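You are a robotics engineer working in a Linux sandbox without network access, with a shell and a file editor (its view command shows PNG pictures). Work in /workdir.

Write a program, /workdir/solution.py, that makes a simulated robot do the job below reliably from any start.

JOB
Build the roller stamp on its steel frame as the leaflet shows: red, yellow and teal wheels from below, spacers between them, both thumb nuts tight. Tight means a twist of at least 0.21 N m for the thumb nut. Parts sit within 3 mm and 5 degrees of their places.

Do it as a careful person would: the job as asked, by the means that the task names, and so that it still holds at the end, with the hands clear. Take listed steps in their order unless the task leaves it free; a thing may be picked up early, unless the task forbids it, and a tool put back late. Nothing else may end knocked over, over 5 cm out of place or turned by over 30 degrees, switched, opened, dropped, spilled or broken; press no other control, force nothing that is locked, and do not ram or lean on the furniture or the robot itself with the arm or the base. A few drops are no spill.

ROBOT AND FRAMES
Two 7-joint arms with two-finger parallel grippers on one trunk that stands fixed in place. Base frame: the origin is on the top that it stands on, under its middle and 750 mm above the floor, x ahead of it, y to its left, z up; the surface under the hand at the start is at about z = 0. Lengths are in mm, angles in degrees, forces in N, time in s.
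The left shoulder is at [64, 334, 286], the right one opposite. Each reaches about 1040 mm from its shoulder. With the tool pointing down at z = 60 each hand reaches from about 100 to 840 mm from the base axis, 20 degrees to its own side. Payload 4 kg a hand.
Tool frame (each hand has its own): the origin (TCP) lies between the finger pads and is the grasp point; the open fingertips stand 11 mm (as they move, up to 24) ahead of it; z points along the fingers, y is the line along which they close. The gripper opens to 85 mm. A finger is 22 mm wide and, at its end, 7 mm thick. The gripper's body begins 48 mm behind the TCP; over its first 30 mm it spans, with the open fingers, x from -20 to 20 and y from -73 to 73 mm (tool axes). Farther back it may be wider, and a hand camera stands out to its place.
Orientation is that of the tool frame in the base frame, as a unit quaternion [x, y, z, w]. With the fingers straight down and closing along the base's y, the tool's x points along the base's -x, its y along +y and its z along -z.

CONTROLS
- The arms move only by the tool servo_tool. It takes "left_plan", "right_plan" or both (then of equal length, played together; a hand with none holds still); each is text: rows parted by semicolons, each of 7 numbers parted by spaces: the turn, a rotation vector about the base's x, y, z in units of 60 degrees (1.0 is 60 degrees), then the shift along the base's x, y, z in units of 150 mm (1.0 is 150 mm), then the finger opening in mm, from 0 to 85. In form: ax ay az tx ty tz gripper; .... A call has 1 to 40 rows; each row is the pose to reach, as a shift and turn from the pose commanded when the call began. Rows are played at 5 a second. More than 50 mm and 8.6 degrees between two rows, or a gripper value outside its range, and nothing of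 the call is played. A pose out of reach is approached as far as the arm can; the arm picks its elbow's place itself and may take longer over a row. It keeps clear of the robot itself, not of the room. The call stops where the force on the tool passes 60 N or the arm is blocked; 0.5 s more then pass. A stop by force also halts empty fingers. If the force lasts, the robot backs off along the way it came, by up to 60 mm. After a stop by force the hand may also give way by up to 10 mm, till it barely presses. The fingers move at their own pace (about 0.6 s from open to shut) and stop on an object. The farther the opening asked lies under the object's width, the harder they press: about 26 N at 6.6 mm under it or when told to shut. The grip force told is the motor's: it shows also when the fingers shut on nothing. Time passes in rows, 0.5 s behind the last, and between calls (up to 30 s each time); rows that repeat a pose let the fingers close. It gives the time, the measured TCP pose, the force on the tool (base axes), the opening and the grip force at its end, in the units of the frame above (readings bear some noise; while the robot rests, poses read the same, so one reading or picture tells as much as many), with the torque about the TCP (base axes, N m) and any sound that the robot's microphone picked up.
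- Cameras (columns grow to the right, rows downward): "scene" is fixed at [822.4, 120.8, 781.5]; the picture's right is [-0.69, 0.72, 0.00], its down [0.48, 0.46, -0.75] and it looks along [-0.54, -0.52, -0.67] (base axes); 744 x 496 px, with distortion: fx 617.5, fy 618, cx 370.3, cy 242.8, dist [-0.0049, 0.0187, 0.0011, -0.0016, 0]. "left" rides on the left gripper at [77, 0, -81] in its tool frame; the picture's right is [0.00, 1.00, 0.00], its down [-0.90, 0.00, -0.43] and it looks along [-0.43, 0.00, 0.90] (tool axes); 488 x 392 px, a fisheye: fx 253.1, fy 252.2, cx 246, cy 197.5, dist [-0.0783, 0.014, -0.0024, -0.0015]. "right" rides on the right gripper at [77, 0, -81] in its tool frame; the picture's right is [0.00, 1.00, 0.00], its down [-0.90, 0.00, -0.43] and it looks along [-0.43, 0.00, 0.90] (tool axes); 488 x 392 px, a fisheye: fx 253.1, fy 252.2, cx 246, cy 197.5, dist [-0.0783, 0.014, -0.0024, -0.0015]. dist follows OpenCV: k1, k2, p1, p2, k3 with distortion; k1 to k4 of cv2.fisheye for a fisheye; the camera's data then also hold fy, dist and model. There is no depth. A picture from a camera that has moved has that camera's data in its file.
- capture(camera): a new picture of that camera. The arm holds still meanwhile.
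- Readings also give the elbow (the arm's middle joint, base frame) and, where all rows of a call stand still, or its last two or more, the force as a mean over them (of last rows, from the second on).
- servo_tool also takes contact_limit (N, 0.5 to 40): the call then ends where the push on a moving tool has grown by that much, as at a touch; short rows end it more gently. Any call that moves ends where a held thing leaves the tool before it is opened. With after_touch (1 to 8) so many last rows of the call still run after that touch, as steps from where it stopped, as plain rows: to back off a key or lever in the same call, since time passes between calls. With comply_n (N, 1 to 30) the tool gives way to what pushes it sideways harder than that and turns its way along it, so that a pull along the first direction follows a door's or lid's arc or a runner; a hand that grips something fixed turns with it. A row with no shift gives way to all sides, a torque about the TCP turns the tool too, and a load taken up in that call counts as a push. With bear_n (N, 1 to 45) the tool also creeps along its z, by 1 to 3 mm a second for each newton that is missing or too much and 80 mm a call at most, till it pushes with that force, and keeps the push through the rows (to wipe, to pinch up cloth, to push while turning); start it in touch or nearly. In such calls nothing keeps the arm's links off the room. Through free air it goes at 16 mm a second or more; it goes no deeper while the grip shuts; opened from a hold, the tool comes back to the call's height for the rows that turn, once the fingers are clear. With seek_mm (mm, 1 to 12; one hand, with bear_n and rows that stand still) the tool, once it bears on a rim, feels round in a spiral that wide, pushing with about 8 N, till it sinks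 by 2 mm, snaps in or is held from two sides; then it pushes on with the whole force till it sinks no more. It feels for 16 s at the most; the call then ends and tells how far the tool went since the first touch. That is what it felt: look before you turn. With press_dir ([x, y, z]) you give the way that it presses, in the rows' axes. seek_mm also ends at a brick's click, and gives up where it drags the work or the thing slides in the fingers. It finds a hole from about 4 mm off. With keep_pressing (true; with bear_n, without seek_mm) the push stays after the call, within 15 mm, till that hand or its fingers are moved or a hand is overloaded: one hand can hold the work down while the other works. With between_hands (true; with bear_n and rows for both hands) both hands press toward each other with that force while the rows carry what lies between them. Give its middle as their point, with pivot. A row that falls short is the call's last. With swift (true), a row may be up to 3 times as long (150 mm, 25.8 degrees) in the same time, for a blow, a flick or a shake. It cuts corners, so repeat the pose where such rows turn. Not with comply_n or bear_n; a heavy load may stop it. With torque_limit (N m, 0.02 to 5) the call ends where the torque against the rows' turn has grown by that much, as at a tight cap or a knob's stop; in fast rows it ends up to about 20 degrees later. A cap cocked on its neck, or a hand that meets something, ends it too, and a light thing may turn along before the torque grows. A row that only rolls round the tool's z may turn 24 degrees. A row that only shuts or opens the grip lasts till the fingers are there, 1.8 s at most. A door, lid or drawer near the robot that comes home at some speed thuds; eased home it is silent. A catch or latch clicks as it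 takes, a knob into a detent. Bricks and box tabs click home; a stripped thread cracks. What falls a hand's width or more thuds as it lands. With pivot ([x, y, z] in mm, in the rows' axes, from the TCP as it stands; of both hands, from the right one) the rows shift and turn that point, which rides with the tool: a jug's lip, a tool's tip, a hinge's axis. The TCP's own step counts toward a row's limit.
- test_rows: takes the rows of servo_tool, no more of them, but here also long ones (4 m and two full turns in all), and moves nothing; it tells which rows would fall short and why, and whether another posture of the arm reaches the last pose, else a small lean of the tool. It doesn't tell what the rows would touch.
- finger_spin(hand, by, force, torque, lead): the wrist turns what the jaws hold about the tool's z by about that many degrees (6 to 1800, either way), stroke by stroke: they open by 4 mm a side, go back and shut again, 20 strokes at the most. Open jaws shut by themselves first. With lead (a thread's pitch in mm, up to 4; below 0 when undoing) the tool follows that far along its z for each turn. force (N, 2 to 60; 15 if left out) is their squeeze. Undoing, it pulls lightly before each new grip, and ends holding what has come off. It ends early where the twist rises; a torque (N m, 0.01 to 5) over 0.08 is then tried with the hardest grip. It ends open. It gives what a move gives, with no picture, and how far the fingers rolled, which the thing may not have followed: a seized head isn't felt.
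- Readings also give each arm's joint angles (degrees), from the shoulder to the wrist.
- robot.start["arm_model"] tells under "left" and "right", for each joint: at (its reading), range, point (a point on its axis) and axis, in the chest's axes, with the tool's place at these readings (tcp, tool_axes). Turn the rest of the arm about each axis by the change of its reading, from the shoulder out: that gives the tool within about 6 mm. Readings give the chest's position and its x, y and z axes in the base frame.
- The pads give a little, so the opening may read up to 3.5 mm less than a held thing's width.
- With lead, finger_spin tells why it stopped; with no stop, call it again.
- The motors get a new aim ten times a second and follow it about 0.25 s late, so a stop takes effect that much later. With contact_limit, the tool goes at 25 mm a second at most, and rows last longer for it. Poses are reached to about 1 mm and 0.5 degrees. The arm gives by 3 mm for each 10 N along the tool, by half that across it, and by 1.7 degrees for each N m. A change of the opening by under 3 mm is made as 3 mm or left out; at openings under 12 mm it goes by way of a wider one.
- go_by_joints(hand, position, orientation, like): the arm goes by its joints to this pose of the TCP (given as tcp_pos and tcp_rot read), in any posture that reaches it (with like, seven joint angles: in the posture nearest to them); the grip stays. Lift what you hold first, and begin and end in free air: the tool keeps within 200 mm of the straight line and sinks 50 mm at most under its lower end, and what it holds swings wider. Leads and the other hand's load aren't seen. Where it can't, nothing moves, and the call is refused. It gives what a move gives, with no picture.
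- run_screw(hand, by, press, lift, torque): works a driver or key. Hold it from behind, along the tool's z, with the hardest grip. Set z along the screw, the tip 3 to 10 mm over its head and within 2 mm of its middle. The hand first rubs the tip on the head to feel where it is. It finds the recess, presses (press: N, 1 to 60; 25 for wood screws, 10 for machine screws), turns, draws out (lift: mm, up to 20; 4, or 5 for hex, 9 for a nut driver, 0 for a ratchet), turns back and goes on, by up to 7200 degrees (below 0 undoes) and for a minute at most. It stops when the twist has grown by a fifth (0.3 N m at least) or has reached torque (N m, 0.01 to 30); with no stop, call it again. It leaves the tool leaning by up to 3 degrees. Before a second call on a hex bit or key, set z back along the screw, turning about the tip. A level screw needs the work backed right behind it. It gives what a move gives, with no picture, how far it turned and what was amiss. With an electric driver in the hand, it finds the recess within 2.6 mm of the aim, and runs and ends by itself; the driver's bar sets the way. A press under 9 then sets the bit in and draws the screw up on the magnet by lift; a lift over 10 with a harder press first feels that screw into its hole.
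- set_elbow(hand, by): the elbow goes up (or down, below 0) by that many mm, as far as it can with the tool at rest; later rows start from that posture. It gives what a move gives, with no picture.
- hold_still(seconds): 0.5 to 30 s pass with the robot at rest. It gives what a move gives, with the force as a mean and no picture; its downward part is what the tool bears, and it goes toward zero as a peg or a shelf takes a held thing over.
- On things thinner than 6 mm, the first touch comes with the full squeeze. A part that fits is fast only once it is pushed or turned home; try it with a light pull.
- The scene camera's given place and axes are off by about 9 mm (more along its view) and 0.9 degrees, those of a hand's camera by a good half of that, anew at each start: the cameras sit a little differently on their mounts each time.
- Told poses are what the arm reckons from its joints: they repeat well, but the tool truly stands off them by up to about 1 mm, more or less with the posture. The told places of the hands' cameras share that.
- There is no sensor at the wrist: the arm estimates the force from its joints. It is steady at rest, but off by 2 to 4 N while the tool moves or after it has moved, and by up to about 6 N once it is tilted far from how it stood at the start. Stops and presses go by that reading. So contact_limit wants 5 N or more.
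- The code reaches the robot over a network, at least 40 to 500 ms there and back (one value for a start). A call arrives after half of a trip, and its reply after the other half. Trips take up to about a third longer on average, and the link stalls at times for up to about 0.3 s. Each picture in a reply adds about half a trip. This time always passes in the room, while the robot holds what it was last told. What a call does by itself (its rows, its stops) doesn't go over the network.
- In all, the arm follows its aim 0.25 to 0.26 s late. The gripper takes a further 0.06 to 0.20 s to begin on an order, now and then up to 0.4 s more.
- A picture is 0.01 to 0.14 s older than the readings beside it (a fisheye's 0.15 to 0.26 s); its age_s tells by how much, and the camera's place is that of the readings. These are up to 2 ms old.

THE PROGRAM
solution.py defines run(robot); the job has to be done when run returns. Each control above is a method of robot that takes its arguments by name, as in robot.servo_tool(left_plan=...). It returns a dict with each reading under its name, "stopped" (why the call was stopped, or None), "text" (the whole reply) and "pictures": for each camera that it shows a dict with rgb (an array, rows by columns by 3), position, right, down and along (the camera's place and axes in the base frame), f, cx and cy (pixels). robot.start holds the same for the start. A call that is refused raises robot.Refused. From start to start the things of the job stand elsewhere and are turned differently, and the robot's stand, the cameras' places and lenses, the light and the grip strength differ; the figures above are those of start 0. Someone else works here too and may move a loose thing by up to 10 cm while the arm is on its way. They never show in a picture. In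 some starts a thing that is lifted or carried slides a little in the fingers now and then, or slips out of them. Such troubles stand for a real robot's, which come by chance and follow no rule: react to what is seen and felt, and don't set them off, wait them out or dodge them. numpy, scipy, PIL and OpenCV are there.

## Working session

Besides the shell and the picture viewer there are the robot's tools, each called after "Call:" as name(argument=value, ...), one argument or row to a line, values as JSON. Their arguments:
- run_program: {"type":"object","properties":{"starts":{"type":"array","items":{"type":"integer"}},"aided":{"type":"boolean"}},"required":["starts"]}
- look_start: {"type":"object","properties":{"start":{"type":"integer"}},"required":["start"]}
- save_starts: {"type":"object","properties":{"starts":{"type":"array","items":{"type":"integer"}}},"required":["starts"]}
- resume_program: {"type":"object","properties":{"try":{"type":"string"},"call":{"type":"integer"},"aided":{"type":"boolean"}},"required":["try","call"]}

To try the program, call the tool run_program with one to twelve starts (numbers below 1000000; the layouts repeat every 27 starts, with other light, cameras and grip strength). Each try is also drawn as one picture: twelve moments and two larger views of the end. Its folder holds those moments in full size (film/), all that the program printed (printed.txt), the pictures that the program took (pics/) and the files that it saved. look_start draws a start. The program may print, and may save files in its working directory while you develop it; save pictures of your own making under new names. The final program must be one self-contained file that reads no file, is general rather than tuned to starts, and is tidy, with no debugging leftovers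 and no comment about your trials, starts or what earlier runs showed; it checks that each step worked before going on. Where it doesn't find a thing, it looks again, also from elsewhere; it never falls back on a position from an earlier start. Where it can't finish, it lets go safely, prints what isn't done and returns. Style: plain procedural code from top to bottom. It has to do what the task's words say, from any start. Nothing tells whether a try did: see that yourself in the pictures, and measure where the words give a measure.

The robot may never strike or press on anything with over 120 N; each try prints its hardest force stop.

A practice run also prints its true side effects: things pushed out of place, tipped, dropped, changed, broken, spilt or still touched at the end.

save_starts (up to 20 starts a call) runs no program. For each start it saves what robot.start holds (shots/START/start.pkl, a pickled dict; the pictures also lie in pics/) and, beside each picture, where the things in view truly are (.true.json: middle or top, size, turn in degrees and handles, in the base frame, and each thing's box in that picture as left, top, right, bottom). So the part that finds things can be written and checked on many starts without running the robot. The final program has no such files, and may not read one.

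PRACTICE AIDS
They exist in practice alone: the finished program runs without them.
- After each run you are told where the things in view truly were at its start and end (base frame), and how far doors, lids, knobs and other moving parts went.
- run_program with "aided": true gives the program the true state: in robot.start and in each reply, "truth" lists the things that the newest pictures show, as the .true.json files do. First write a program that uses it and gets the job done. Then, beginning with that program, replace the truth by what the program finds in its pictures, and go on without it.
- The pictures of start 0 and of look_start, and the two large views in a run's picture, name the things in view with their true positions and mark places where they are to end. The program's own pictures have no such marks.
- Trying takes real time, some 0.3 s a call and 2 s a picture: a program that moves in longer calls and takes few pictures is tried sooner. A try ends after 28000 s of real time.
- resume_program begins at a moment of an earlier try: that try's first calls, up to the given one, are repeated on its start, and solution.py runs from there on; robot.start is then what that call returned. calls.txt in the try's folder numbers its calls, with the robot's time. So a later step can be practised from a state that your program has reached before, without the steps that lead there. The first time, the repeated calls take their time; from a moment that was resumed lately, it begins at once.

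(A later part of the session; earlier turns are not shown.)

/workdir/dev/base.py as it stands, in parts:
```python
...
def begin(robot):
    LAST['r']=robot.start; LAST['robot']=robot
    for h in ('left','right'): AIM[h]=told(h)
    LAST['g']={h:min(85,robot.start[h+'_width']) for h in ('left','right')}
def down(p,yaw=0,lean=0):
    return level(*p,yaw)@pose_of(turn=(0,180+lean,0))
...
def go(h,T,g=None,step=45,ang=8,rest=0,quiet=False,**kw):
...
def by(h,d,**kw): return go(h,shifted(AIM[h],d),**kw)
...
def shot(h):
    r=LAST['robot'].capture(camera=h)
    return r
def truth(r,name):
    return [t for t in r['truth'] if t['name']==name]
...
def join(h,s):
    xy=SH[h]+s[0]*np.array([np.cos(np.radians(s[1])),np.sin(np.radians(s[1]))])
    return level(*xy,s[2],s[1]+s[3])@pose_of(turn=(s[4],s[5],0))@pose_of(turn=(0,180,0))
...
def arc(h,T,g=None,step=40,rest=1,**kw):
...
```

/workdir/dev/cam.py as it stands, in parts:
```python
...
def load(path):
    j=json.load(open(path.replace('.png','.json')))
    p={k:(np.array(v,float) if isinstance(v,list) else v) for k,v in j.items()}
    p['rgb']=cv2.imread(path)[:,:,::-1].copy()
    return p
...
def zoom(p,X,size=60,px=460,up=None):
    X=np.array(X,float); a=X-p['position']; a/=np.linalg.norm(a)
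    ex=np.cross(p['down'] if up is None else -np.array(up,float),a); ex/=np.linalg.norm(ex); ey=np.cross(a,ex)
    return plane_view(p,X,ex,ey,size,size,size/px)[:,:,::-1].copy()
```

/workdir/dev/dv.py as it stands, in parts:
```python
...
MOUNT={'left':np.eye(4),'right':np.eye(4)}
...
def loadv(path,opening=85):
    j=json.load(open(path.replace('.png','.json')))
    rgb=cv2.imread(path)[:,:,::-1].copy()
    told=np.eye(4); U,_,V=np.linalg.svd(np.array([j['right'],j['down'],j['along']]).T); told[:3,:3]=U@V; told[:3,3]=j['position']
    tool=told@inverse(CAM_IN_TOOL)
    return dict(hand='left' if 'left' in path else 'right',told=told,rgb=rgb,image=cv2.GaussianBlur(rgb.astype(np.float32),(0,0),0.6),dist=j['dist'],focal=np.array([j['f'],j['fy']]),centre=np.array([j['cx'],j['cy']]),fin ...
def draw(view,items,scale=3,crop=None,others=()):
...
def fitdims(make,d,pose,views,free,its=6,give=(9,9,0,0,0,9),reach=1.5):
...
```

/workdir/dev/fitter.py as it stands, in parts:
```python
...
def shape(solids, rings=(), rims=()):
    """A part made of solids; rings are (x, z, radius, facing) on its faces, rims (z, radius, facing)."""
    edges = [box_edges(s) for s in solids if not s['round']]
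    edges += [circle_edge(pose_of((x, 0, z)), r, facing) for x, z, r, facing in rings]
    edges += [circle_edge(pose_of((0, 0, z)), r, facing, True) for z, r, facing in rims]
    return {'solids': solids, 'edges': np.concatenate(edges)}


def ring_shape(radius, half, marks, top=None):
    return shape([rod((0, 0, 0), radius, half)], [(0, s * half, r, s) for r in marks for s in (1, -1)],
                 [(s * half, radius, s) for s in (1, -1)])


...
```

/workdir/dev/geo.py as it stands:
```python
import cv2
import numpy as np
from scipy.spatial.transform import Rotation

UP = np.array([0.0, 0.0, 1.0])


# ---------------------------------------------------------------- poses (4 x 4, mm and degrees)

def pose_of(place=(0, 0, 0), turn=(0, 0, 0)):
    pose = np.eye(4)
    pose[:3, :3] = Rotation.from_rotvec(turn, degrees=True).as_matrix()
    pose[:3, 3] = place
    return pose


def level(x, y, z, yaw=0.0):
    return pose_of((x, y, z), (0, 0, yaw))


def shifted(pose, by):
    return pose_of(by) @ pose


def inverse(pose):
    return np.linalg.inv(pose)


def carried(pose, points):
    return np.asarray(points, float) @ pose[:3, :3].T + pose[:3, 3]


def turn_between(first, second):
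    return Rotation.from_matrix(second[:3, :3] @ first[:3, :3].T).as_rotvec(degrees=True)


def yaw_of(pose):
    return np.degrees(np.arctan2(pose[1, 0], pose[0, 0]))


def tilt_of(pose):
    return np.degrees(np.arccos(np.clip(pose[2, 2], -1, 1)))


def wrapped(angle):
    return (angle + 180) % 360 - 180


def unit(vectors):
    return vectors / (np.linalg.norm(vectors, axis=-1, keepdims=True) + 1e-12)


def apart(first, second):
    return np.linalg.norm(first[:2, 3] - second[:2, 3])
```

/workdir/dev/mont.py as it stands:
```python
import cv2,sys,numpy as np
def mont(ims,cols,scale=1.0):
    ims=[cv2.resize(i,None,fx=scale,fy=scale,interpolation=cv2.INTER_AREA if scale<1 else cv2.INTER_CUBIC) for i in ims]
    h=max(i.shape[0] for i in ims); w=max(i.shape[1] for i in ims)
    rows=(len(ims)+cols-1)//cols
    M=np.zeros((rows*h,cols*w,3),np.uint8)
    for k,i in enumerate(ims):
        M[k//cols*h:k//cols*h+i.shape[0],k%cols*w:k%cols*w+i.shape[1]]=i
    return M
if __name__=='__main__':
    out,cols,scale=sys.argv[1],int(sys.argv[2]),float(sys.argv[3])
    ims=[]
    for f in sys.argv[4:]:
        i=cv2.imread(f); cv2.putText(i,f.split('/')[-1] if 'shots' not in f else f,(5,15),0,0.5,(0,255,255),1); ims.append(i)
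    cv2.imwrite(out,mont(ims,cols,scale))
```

View /workdir/dev/m1.png

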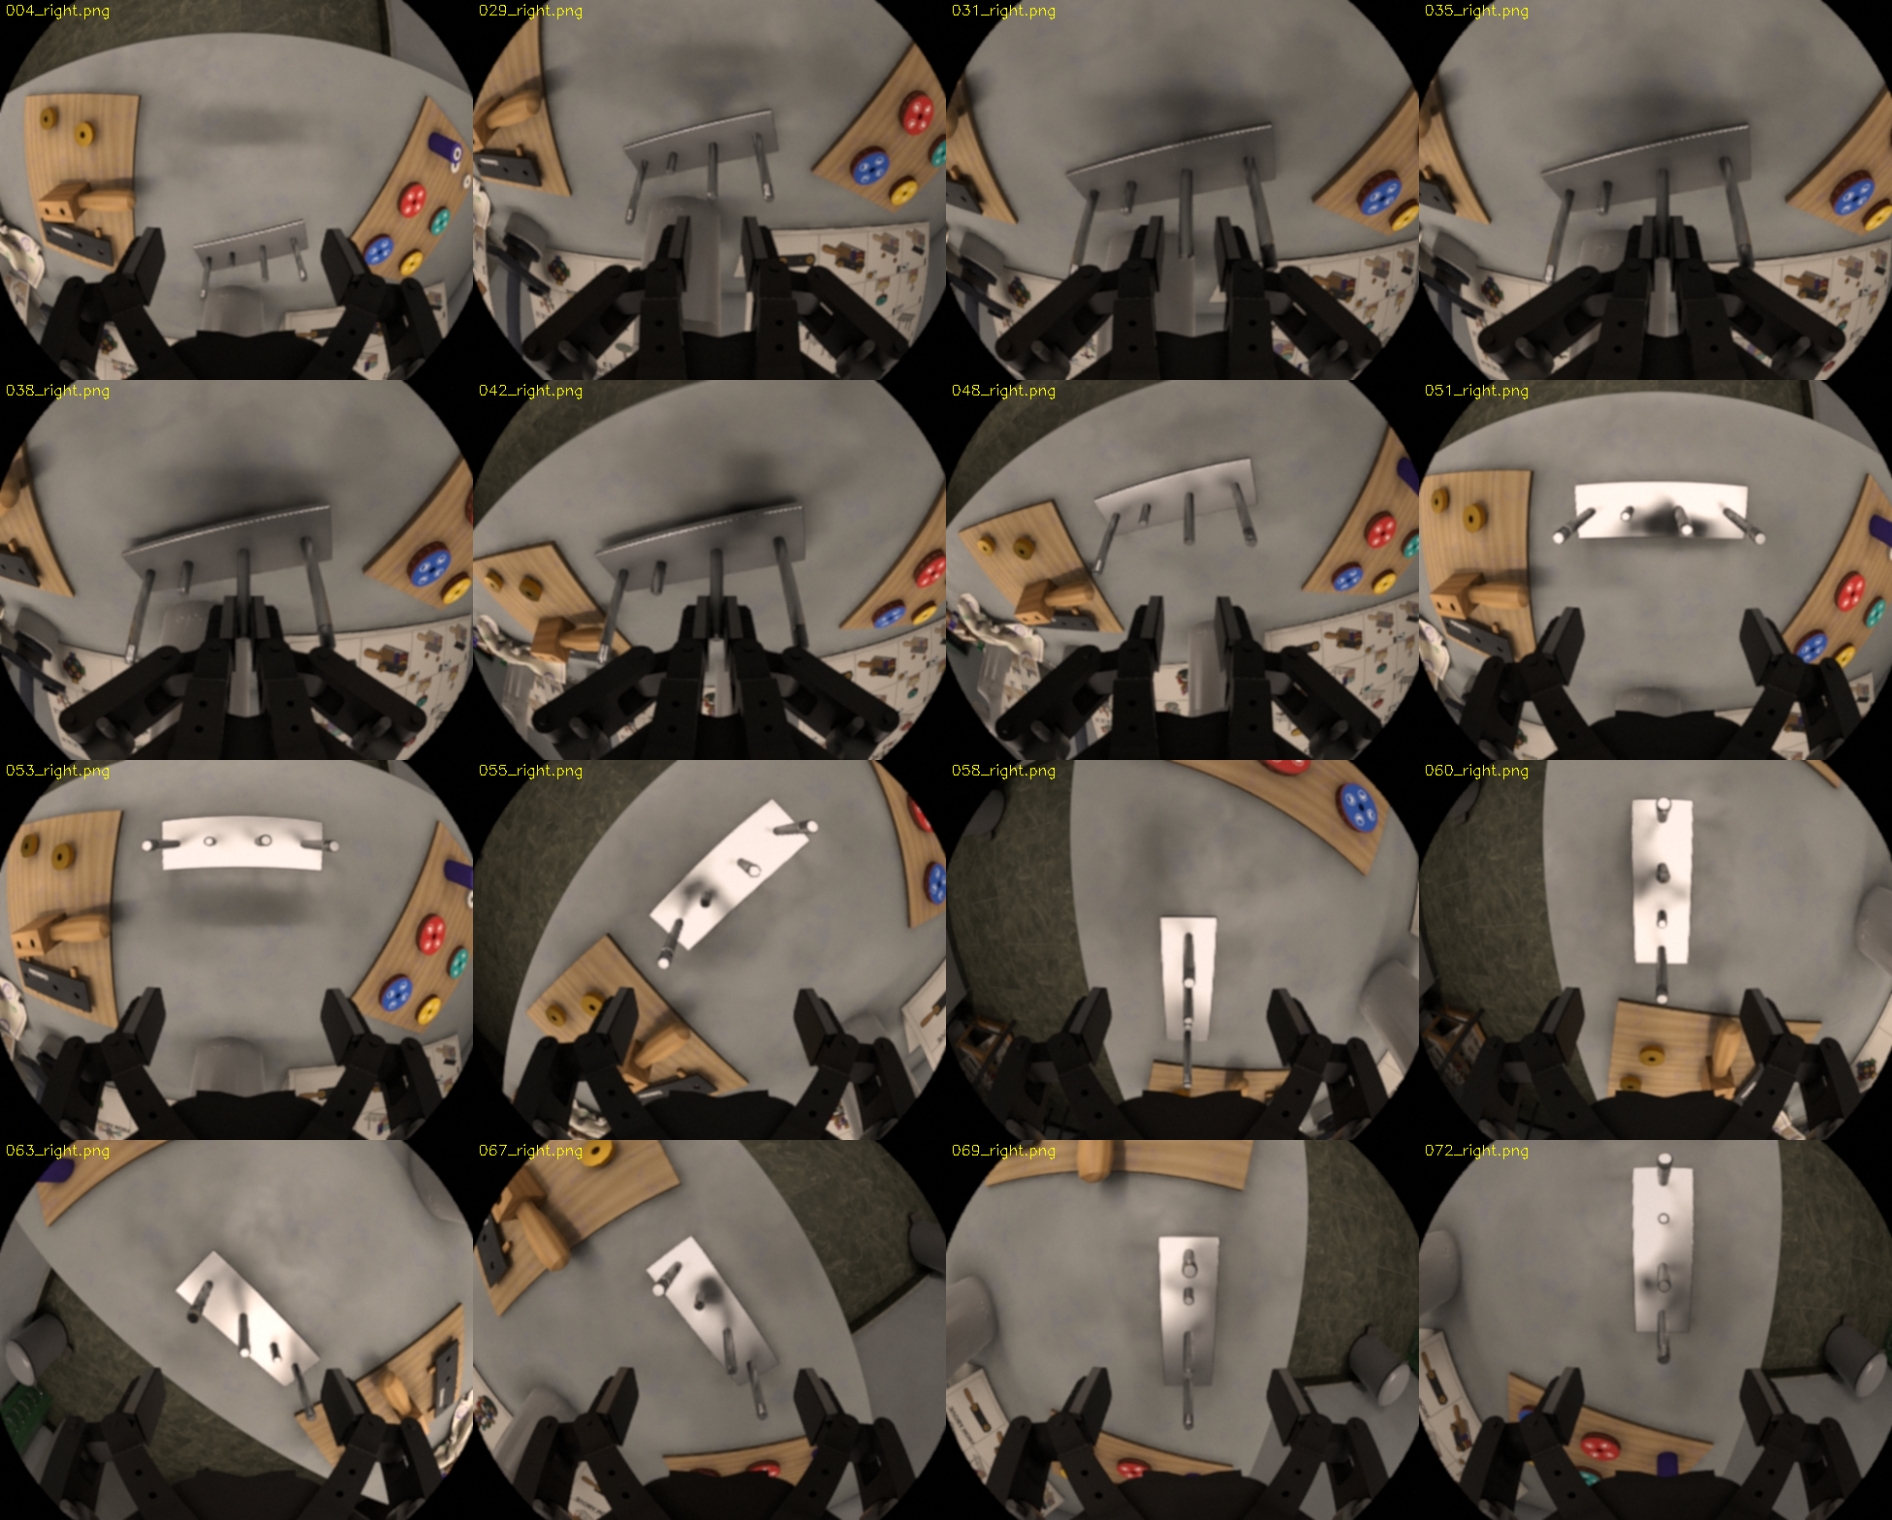

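```bash
cd /workdir; cat > dev/dims3.py <<'E'
exec(open('/workdir/dev/dv.py').read())
import inspect
def dflt(f): return {k:v.default for k,v in inspect.signature(f).parameters.items()}
VR=[loadv(f) for f in sorted(glob.glob('runs/004_start9/pics/*right.png'))[1:]]
FR=[loadv(f) for f in sorted(glob.glob('runs/006_start9/pics/*right.png'))[8:]]
FL=[loadv(f) for f in sorted(glob.glob('runs/006_start9/pics/*left.png'))[1:]]
VL=[loadv(f) for f in sorted(glob.glob('runs/004_start9/pics/*left.png'))[1:]]
MOUNT['left']=pose_of([-0.35,-3.9,1.67],[-0.26,-0.62,0.125])
G=(9,9,0,0,0,9); R=(9,9,0,0,0,0)
def ring(r=14.8,h=7,m=4,m2=0): return ring_shape(r,h,[m]+([m2] if m2 else []))
def wheel(r=25,h=6,m=4.2): return shape([rod((0,0,0),26,h)],[(0,h,m,1),(0,h,r,1)])
def board(L=105,W=135,H=4): return shape([box((0,0,0),(L,W,H))])
def frame(L=72,W=24,H=4,a=-54,b=-13.5,c=26,d=58,ha=77,hb=64,hc=27,hd=77,ra=4,rb=4,rc=4,rd=4,t=3,t2=3):
    ps=((a,ha,ra,t),(b,hb,rb,t2),(c,hc,rc,t2),(d,hd,rd,t))
    s=shape([box((0,0,H/2),(L,W,H/2))]+[rod((x,0,(H+h-1.5)/2),r,(h-1.5-H)/2) for x,h,r,t in ps],[(x,H,r,1) for x,h,r,t in ps]+[(x,h,t,1) for x,h,r,t in ps]); return s
ir=[dict(form=wheel(),pose=level(*p,14),give=R) for p in ((255,-575),(134,-632),(215,-667),(174,-540))]+[dict(form=ring(12,4.5,4.2),pose=level(*p,12.5),give=R) for p in ((289,-718),(313,-661))]+[dict(form=board(),pose=level(235,-621,4,67),give=G)]
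fit(ir,VR[:7],(12,10,8,6,4,3,2,1.3,1.3),mount='right'); print(MOUNT['right'][:3,3],turn_between(np.eye(4),MOUNT['right']),[(round(float(i['match']),2),i['shown']) for i in ir])
fitdims(board,dflt(board),ir[6]['pose'],VR[:7],['L','W','H'])
for k in range(4): fitdims(wheel,dflt(wheel),ir[k]['pose'],VR[:7],['r','m','h'],give=R)
for k in (4,5): fitdims(ring,dict(r=12,h=4.5,m=4.2),ir[k]['pose'],VR[:7],['r','m','h'],give=R)
dr,pr=fitdims(ring,dict(r=14,h=26.5,m=4.5,m2=8.5),level(340,-598,34.5),VR[:6],['r','m','m2','h'],give=R,reach=2)
K=['L','W','H','a','b','c','d','ha','hb','hc','hd','ra','rb','rc','rd','t','t2']
df,pf=fitdims(frame,dflt(frame),level(330,-345,0,90),FR,K,its=8)
dl,pl=fitdims(frame,dflt(frame),level(330,-345,0,90),FL,K,its=8)
for V,h in ((FR,'right'),(FL,'left')):
    for v in V:
        i=fit([dict(form=frame(),pose=level(330,-345,0,90),give=G)],[v])[0]; print(h,i['pose'][:3,3].round(2),round(yaw_of(i['pose']),2),round(i['match'],2),i['shown'])
    i=fit([dict(form=frame(),pose=level(330,-345,0,90),give=G)],V,mount=h)[0]; print('all',h,i['pose'][:3,3].round(2),round(yaw_of(i['pose']),2),round(i['match'],2),i['shown'],MOUNT[h][:3,3].round(2),turn_between(np.eye(4),MOUNT[h]).round(2))
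ims=[draw(FR[k],[(frame(**df),pf)],crop=460) for k in (0,2,4,6)]+[draw(FL[k],[(frame(**dl),pl)],crop=460) for k in (0,1,2,5)]
import cam
P=[cam.load(f) for f in sorted(glob.glob('runs/006_start9/pics/*left.png'))[1:]]
ims+=[cam.zoom(P[k],carried(pl,[x,0,z]),30) for k,x,z in ((0,58,70),(0,-54,70),(5,-13.5,58),(4,58,70))]
cv2.imwrite('dev/m1.png',mont(ims,4))
E
time python3 dev/dims3.py
```

```text
[-2.64227974  3.44991523 -7.91043089] [-0.09074186 -0.11430064 -0.57741003] [(0.58, 497), (0.8, 404), (0.71, 588), (0.67, 396), (0.85, 263), (0.83, 255), (0.48, 1421)]
board {'L': 104.43, 'W': 134.55, 'H': 4.6} [ 235.1 -621.1    4. ] 66.74 match 0.51
wheel {'r': 24.51, 'm': 3.97, 'h': 6.88} [ 254.7 -575.3   14. ] -0.0 match 0.64
wheel {'r': 24.75, 'm': 4.0, 'h': 6.6} [ 134.3 -632.4   14. ] -0.0 match 0.83
wheel {'r': 24.58, 'm': 4.06, 'h': 6.56} [ 215.3 -667.2   14. ] -0.0 match 0.77
wheel {'r': 24.53, 'm': 4.21, 'h': 6.95} [ 173.8 -540.6   14. ] -0.0 match 0.71
ring {'r': 12.16, 'm': 4.08, 'h': 5.11} [ 289.2 -718.7   12.5] 0.0 match 0.79
ring {'r': 12.16, 'm': 4.06, 'h': 5.05} [ 313.8 -661.5   12.5] 0.0 match 0.81
ring {'r': 13.9, 'm': 2.88, 'm2': 9.28, 'h': 25.04} [ 340.9 -598.7   34.5] 0.0 match 0.44
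frame {'L': 71.7, 'W': 23.31, 'H': 4.8, 'a': -54.49, 'b': -13.68, 'c': 26.18, 'd': 58.22, 'ha': 77.91, 'hb': 66.41, 'hc': 28.69, 'hd': 78.27, 'ra': 3.73, 'rb': 3.81, 'rc': 3.62, 'rd': 3.57, 't': 2.99, 't2': 2.44} [ 330.6 -345.4    0. ] 90.38 match 0.69
frame {'L': 71.08, 'W': 23.3, 'H': 4.65, 'a': -54.25, 'b': -13.77, 'c': 25.92, 'd': 57.94, 'ha': 77.78, 'hb': 66.26, 'hc': 26.53, 'hd': 77.47, 'ra': 3.85, 'rb': 3.77, 'rc': 3.68, 'rd': 3.75, 't': 2.86, 't2': 2.92} [ 330.  -345.5    0. ] 89.97 match 0.7
right [ 330.57 -345.05    0.  ] 90.46 0.56 424
right [ 330.64 -345.23   -0.  ] 90.4 0.65 424
right [ 330.69 -345.62   -0.  ] 90.2 0.58 424
right [ 330.99 -344.83   -0.  ] 89.95 0.68 237
right [ 330.3  -345.05    0.  ] 90.03 0.62 426
right [ 331.4  -345.69    0.  ] 90.29 0.63 431
right [ 329.83 -345.76   -0.  ] 90.61 0.6 391
right [ 330.01 -345.85    0.  ] 90.12 0.51 367
right [ 329.94 -344.8    -0.  ] 90.2 0.5 405
all right [ 330.41 -345.63    0.  ] 90.38 0.58 3529 [-2.73  3.94 -6.11] [ 0.31  0.04 -0.59]
left [ 330.54 -345.94    0.  ] 90.0 0.57 461
left [ 329.73 -345.89    0.  ] 90.24 0.6 424
left [ 330.42 -345.62   -0.  ] 90.12 0.58 471
left [ 329.8  -346.23    0.  ] 89.52 0.57 342
left [ 330.05 -345.8    -0.  ] 89.77 0.57 430
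left [ 330.3 -345.9    0. ] 90.16 0.57 423
all left [ 330.27 -345.69    0.  ] 90.36 0.59 2551 [-1.85 -3.21  2.3 ] [ 0.1  -0.09 -0.16]
real	0m12.054s
user	0m14.146s
sys	0m0.164s
```

View /workdir/dev/m1.png

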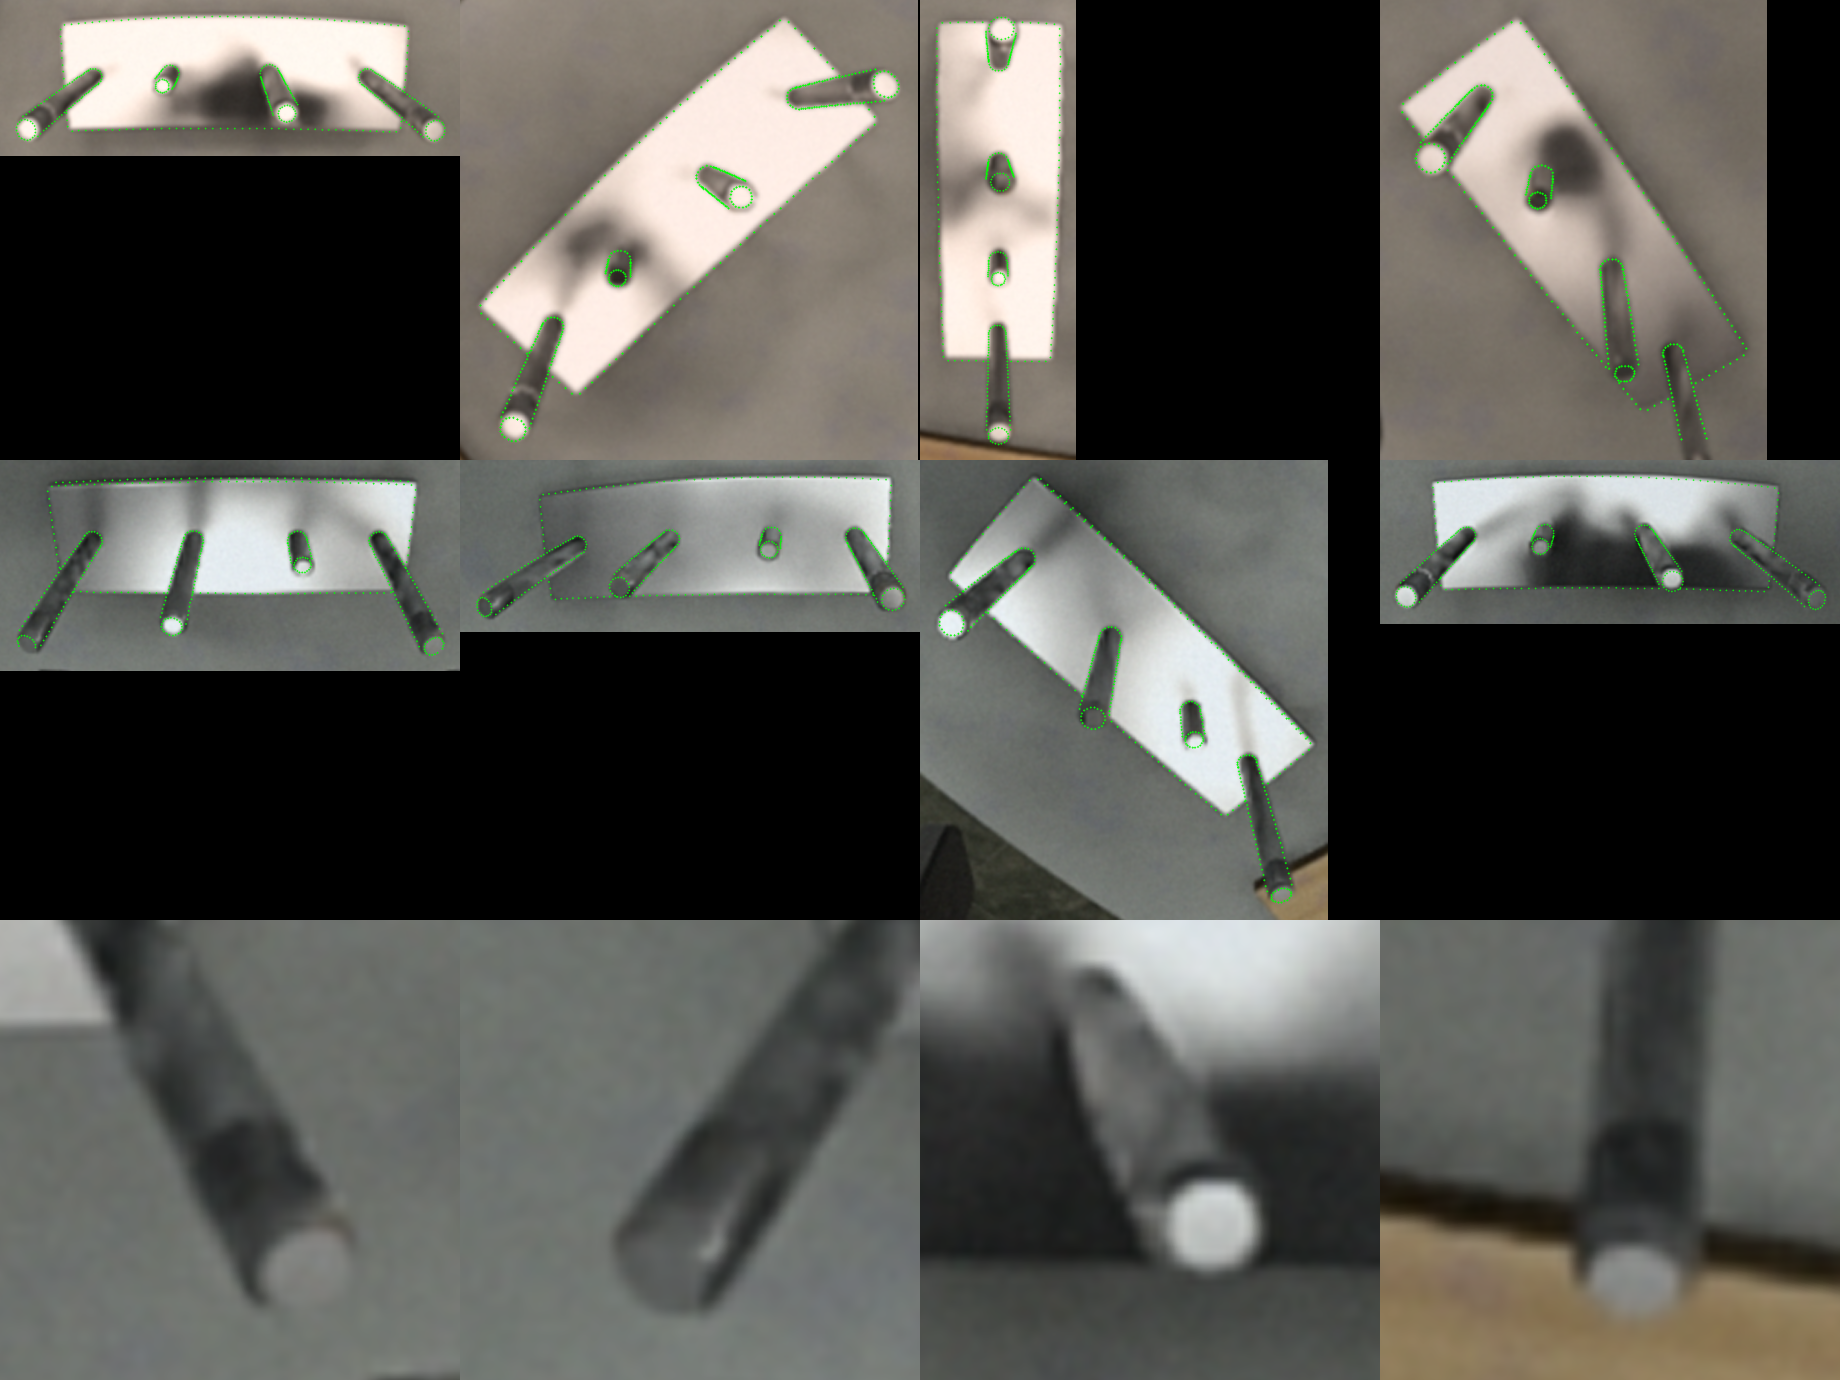

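```bash
cd /workdir; tail -3 runs/006_start9/calls.txt; cat >> dev/base.py <<'E'
import sys
_log=open('log.txt','w')
def print(*a): _log.write(' '.join(str(x) for x in a)+'\n'); _log.flush()
def tip(w): return np.sqrt(57.15 ** 2 - (w / 2 - 6.2) ** 2) - 33.15
E
cat > solution.py <<'E'
exec(open('/workdir/dev/base.py').read())
def run(robot):
    begin(robot)
    h='right'
    F=level(330.4,-345.6,0,90.2)
    A=carried(F,[-54,0,0]); P=carried(F,[-13.5,0,0])
    seat=5
    for name,xy,w,H in (('red pattern wheel',(254.7,-575.3),52,12),('spacer',(289.2,-718.7),24,9),('yellow pattern wheel',(134.3,-632.4),52,12),('spacer',(313.8,-661.5),24,9),('teal pattern wheel',(215.3,-667.2),52,12),('ink roller',None,28,53)):
        print('=====',name)
        grip=1.5 if H<20 else 30
        if xy is None:
            arc(h,down((340,-598,130),90),g=60); xy=truth(shot(h),name)[0]['centre'][:2]; A=P; seat=5
        arc(h,down((*xy,120),90),g=w+20)
        arc(h,down((*xy,8+H+tip(w)+15),90)); print(truth(shot(h),name))
        go(h,down((*xy,8+grip+tip(w)),90),contact_limit=8); 
        by(h,(0,0,0),g=0); shot(h)
        top=78 if H<20 else 66
        z0=top+grip+tip(w)
        arc(h,down((*xy,78+grip+tip(w)+15),90))
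        arc(h,down((A[0],A[1],z0+15),135 if H<20 else 90),rest=2); shot(h)
        if name.startswith('red'):
            for dx in (3,-3,2.2,-2.2,1.6,-1.6):
                go(h,down((A[0]+dx,A[1],z0+3),135),rest=2,quiet=True); print('dx',dx)
                by(h,(0,0,-9),contact_limit=5,step=1.5); print(truth(shot(h),'roller frame'))
                go(h,down((A[0]+dx,A[1],z0+3),135),quiet=True)
            go(h,down((A[0],A[1],z0+3),135),rest=2)
        r=go(h,down((A[0],A[1],z0-8),135 if H<20 else 90),contact_limit=5,step=2)
        if r['stopped']: print('MISSED'); return
        r=go(h,down((A[0],A[1],max(seat+grip+tip(w)-3,33)),135 if H<20 else 90),contact_limit=6,step=5)
        by(h,(0,0,0),g=w+10); arc(h,down((A[0],A[1],130),135 if H<20 else 90)); print(truth(shot(h),name))
        seat+=H
    arc(h,down((300,-650,200),90),g=85)
E
```

```text
78 106.1 s servo_tool
79 107.5 s servo_tool
80 107.9 s capture
```

Call:
resume_program(
  try="006_start9",
  call=78,
  aided=true,
)

```text
start 9: the program ran to its end; ended at 248 s after 91 calls; force stops 0; side effects: roller frame is still touched; picture: runs/007_start9/film.png
truly, at the start (base frame, mm): roller frame middle [179.0, -354.0, 39.0], turned 107.0 degrees; red pattern wheel middle [255.0, -575.0, 14.0], turned -38.0 degrees; yellow pattern wheel middle [134.0, -632.0, 14.0], turned 37.0 degrees; teal pattern wheel middle [215.0, -667.0, 14.0], turned -13.0 degrees; spacer middle [289.0, -718.0, 13.0], turned -113.0 degrees; spacer middle [313.0, -661.0, 13.0], turned -113.0 degrees; ink roller middle [340.0, -598.0, 35.0], turned -113.0 degrees; roller handle middle [261.0, -155.0, 35.0], turned -87.0 degrees; cheek plate middle [182.0, -88.0, 20.0], turned 79.0 degrees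; thumb nut middle [339.0, -160.0, 15.0], turned -101.0 degrees; thumb nut middle [368.0, -94.0, 15.0], turned -19.0 degrees; leaflet middle [-68.0, -624.0, 133.0], turned 88.0 degrees; wheel board middle [235.0, -621.0, 4.0], turned 67.0 degrees; blue pattern wheel middle [174.0, -540.0, 14.0], turned -13.0 degrees; handle board middle [260.0, -103.0, 9.0], turned 79.0 degrees
truly, at the end (base frame, mm): roller frame middle [330.0, -345.0, 39.0], turned 90.0 degrees; red pattern wheel middle [331.0, -399.0, 11.0], turned 3.0 degrees; yellow pattern wheel middle [330.0, -400.0, 32.0], turned 82.0 degrees; teal pattern wheel middle [238.0, -687.0, 14.0], turned -13.0 degrees; spacer middle [330.0, -399.0, 21.0], turned -68.0 degrees; spacer middle [330.0, -399.0, 42.0], turned -68.0 degrees; ink roller middle [340.0, -598.0, 35.0], turned -113.0 degrees; roller handle middle [261.0, -155.0, 35.0], turned -87.0 degrees; cheek plate middle [182.0, -88.0, 20.0], turned 79.0 degrees; thumb nut middle [339.0, -160.0, 15.0], turned -101.0 degrees; thumb nut middle [368.0, -94.0, 15.0], turned -19.0 degrees; blue pattern wheel middle [174.0, -540.0, 14.0], turned -13.0 degrees; handle board middle [260.0, -103.0, 9.0], turned 79.0 degrees; wheel board middle [235.0, -621.0, 4.0], turned 67.0 degrees; napkin middle [159.0, 188.0, 20.0], its own corners [[187.0, 268.0, 0.0], [286.0, 162.0, 0.0], [122.0, 57.0, 0.0], [19.0, 144.0, 0.0]], 36% lying open
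```

```bash
cd /workdir; cat > dev/lg <<'E'
#!/bin/bash
grep -v '^ *| stopped' $1 | sed -e "s/(right hand): the force on the tool changed.*/touch/; s/(left hand): the force on the tool changed.*/touch/; s/no clear posture.*//; s/(1 is at the shoulder)//; s/ q \[[^]]*\]//; s/'size': \[[^]]*\], //g; s/None$//; s/err \[[^]]*\] \[[^]]*\]//" | cut -c1-${2:-230}
E
chmod +x dev/lg; dev/lg runs/007_start9/log.txt | grep -v '^arc'; python3 dev/mont.py dev/m1.png 4 0.97 $(ls runs/007_start9/pics/*right.png | tail -25 | head -25 | awk 'NR<4 || NR>9' | head -16)
```

```text
===== red pattern wheel
[{'name': 'red pattern wheel', 'centre': [255.0, -575.0, 14.0], 'yaw': -38.0, 'tilt': 0, 'foot_top_z': [8.0, 20.0]}]
go right t 111.8 pos [254.9, -575.0, 29.8]  F [-2.7, -1.4, 2.1] M [0.13, -0.37, -0.24] w 72.0 0.1 
go right t 113.8 pos [255.2, -575.4, 30.5]  F [-2.9, -1.3, 1.8] M [0.2, -0.33, -0.22] w 51.1 36.1 
dx 3
go right t 122.3 pos [334.1, -399.5, 100.3]  F [-2.9, -1.0, 3.1] M [0.15, -0.47, -0.08] w 51.1 36.7 stopped in row 5 touch
[{'name': 'roller frame', 'centre': [330.0, -345.0, 39.0], 'yaw': 90.0, 'tilt': 0, 'foot_top_z': [0.0, 78.0]}]
dx -3
go right t 127.2 pos [327.9, -399.5, 100.2]  F [-1.7, 1.0, 3.2] M [-0.19, -0.16, 0.0] w 51.1 36.6 stopped in row 4 touch
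[{'name': 'roller frame', 'centre': [330.0, -345.0, 39.0], 'yaw': 90.0, 'tilt': 0, 'foot_top_z': [0.0, 78.0]}]
dx 2.2
go right t 132.2 pos [332.8, -399.8, 100.3]  F [-0.6, -1.4, 2.2] M [0.16, -0.21, -0.16] w 51.1 36.7 stopped in row 5 touch
[{'name': 'roller frame', 'centre': [330.0, -345.0, 39.0], 'yaw': 90.0, 'tilt': 0, 'foot_top_z': [0.0, 78.0]}]
dx -2.2
go right t 137.0 pos [328.4, -399.8, 100.3]  F [-0.9, 0.3, 1.9] M [-0.08, -0.25, 0.0] w 51.1 36.2 stopped in row 4 touch
[{'name': 'roller frame', 'centre': [330.0, -345.0, 39.0], 'yaw': 90.0, 'tilt': 0, 'foot_top_z': [0.0, 78.0]}]
dx 1.6
go right t 142.2 pos [331.6, -399.1, 93.3]  F [-1.8, -0.5, 1.8] M [0.05, -0.22, -0.1] w 51.1 36.6 
[{'name': 'roller frame', 'centre': [330.0, -345.0, 39.0], 'yaw': 90.0, 'tilt': 0, 'foot_top_z': [0.0, 78.0]}]
dx -1.6
go right t 147.0 pos [328.6, -399.9, 100.1]  F [-1.2, -0.9, 3.8] M [0.06, -0.11, -0.06] w 51.1 36.5 stopped in row 4 touch
[{'name': 'roller frame', 'centre': [330.0, -345.0, 39.0], 'yaw': 90.0, 'tilt': 0, 'foot_top_z': [0.0, 78.0]}]
go right t 150.1 pos [330.4, -398.5, 103.2]  F [-1.3, -1.8, 3.1] M [0.12, -0.05, -0.15] w 51.1 36.7 
go right t 152.2 pos [330.6, -399.0, 91.7]  F [-2.3, -1.8, 2.0] M [0.11, -0.27, -0.2] w 51.1 36.5 
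go right t 153.6 pos [330.6, -398.9, 88.0]  F [-1.9, -1.6, 2.5] M [0.14, -0.22, -0.15] w 51.1 36.3 stopped in row 3 touch
go right t 155.1 pos [330.5, -398.9, 88.0]  F [-2.1, -1.2, 1.9] M [0.1, -0.16, -0.17] w 62.4 0.1 
[{'name': 'red pattern wheel', 'centre': [331.0, -399.0, 11.0], 'yaw': 3.0, 'tilt': 0, 'foot_top_z': [5.0, 17.0]}]
===== spacer
[{'name': 'spacer', 'centre': [289.0, -718.0, 13.0], 'yaw': -113.0, 'tilt': 0, 'foot_top_z': [8.0, 17.0]}, {'name': 'spacer', 'centre': [313.0, -661.0, 13.0], 'yaw': -113.0, 'tilt': 0, 'foot_top_z': [8.0, 17.0]}]
go right t 164.1 pos [289.0, -718.5, 33.3]  F [-1.0, 0.3, 1.2] M [-0.09, -0.03, -0.24] w 44.0 0.0 
go right t 166.1 pos [289.1, -718.8, 33.7]  F [-1.0, 0.3, 1.6] M [-0.09, -0.05, -0.27] w 22.0 36.8 
go right t 175.5 pos [330.8, -399.6, 94.8]  F [-1.0, -0.6, 3.4] M [0.0, 0.03, -0.06] w 22.0 36.6 
go right t 179.0 pos [330.7, -399.7, 42.4]  F [-1.4, 0.0, 2.7] M [-0.03, 0.09, -0.24] w 22.0 36.9 stopped in row 12 touch
go right t 180.3 pos [330.7, -399.8, 42.4]  F [-1.5, 0.1, 2.3] M [-0.05, 0.04, -0.23] w 34.4 0.2 
[{'name': 'spacer', 'centre': [330.0, -399.0, 22.0], 'yaw': -68.0, 'tilt': 0, 'foot_top_z': [17.0, 26.0]}, {'name': 'spacer', 'centre': [313.0, -661.0, 13.0], 'yaw': -113.0, 'tilt': 0, 'foot_top_z': [8.0, 17.0]}]
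===== yellow pattern wheel
[{'name': 'yellow pattern wheel', 'centre': [134.0, -632.0, 14.0], 'yaw': 37.0, 'tilt': 0, 'foot_top_z': [8.0, 20.0]}]
go right t 189.3 pos [134.0, -631.8, 29.7]  F [-2.3, 0.8, 2.6] M [-0.13, -0.16, -0.2] w 72.4 0.1 
go right t 191.3 pos [134.1, -632.0, 30.1]  F [-1.9, 0.6, 2.9] M [-0.14, -0.16, -0.21] w 51.6 36.7 
go right t 200.4 pos [329.9, -399.7, 91.8]  F [-1.7, 0.5, 1.4] M [-0.19, -0.31, -0.06] w 51.6 36.9 
go right t 203.5 pos [330.5, -399.9, 48.2]  F [-2.0, -1.8, 4.7] M [0.42, -0.26, -0.27] w 51.6 36.8 stopped in row 10 touch
go right t 205.0 pos [330.4, -399.9, 48.2]  F [-2.0, -1.7, 3.7] M [0.42, -0.24, -0.24] w 62.4 0.0 
[{'name': 'yellow pattern wheel', 'centre': [330.0, -400.0, 32.0], 'yaw': 82.0, 'tilt': 0, 'foot_top_z': [26.0, 38.0]}]
===== spacer
[{'name': 'spacer', 'centre': [330.0, -399.0, 22.0], 'yaw': -68.0, 'tilt': 0, 'foot_top_z': [17.0, 26.0]}, {'name': 'spacer', 'centre': [313.0, -661.0, 13.0], 'yaw': -113.0, 'tilt': 0, 'foot_top_z': [8.0, 17.0]}]
go right t 214.0 pos [314.0, -661.2, 33.3]  F [-2.4, -1.9, 3.0] M [0.06, -0.35, -0.16] w 44.4 0.1 
go right t 216.0 pos [314.0, -661.1, 33.4]  F [-2.6, -2.0, 3.0] M [0.07, -0.4, -0.14] w 22.0 36.9 
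go right t 224.9 pos [330.4, -399.4, 95.1]  F [-0.8, -0.9, 4.5] M [-0.05, 0.05, -0.06] w 22.0 37.0 
go right t 227.4 pos [330.7, -398.8, 63.4]  F [-1.6, -0.4, 2.8] M [-0.04, -0.21, -0.08] w 22.0 37.3 stopped in row 7 touch
go right t 228.7 pos [330.7, -398.8, 63.3]  F [-1.4, 0.0, 1.8] M [-0.05, -0.22, -0.08] w 34.4 0.2 
[{'name': 'spacer', 'centre': [330.0, -399.0, 21.0], 'yaw': -68.0, 'tilt': 0, 'foot_top_z': [17.0, 26.0]}, {'name': 'spacer', 'centre': [330.0, -399.0, 42.0], 'yaw': -68.0, 'tilt': 0, 'foot_top_z': [38.0, 47.0]}]
===== teal pattern wheel
[{'name': 'teal pattern wheel', 'centre': [273.0, -687.0, 14.0], 'yaw': -14.0, 'tilt': 0, 'foot_top_z': [8.0, 20.0]}]
go right t 237.9 pos [215.7, -668.1, 35.0]  F [-1.1, -1.3, 4.1] M [0.11, -0.21, -0.05] w 72.4 0.7 stopped in row 1 touch
go right t 239.6 pos [213.6, -670.5, 43.6]  F [-6.3, -0.1, 23.1] M [-0.02, -0.07, -0.21] w 0.0 29.3 
go right t 248.0 pos [330.7, -399.4, 101.5]  F [-0.6, -2.3, 2.8] M [0.19, 0.11, -0.19] w 0.0 29.5 stopped in row 9 touch
MISSED
```

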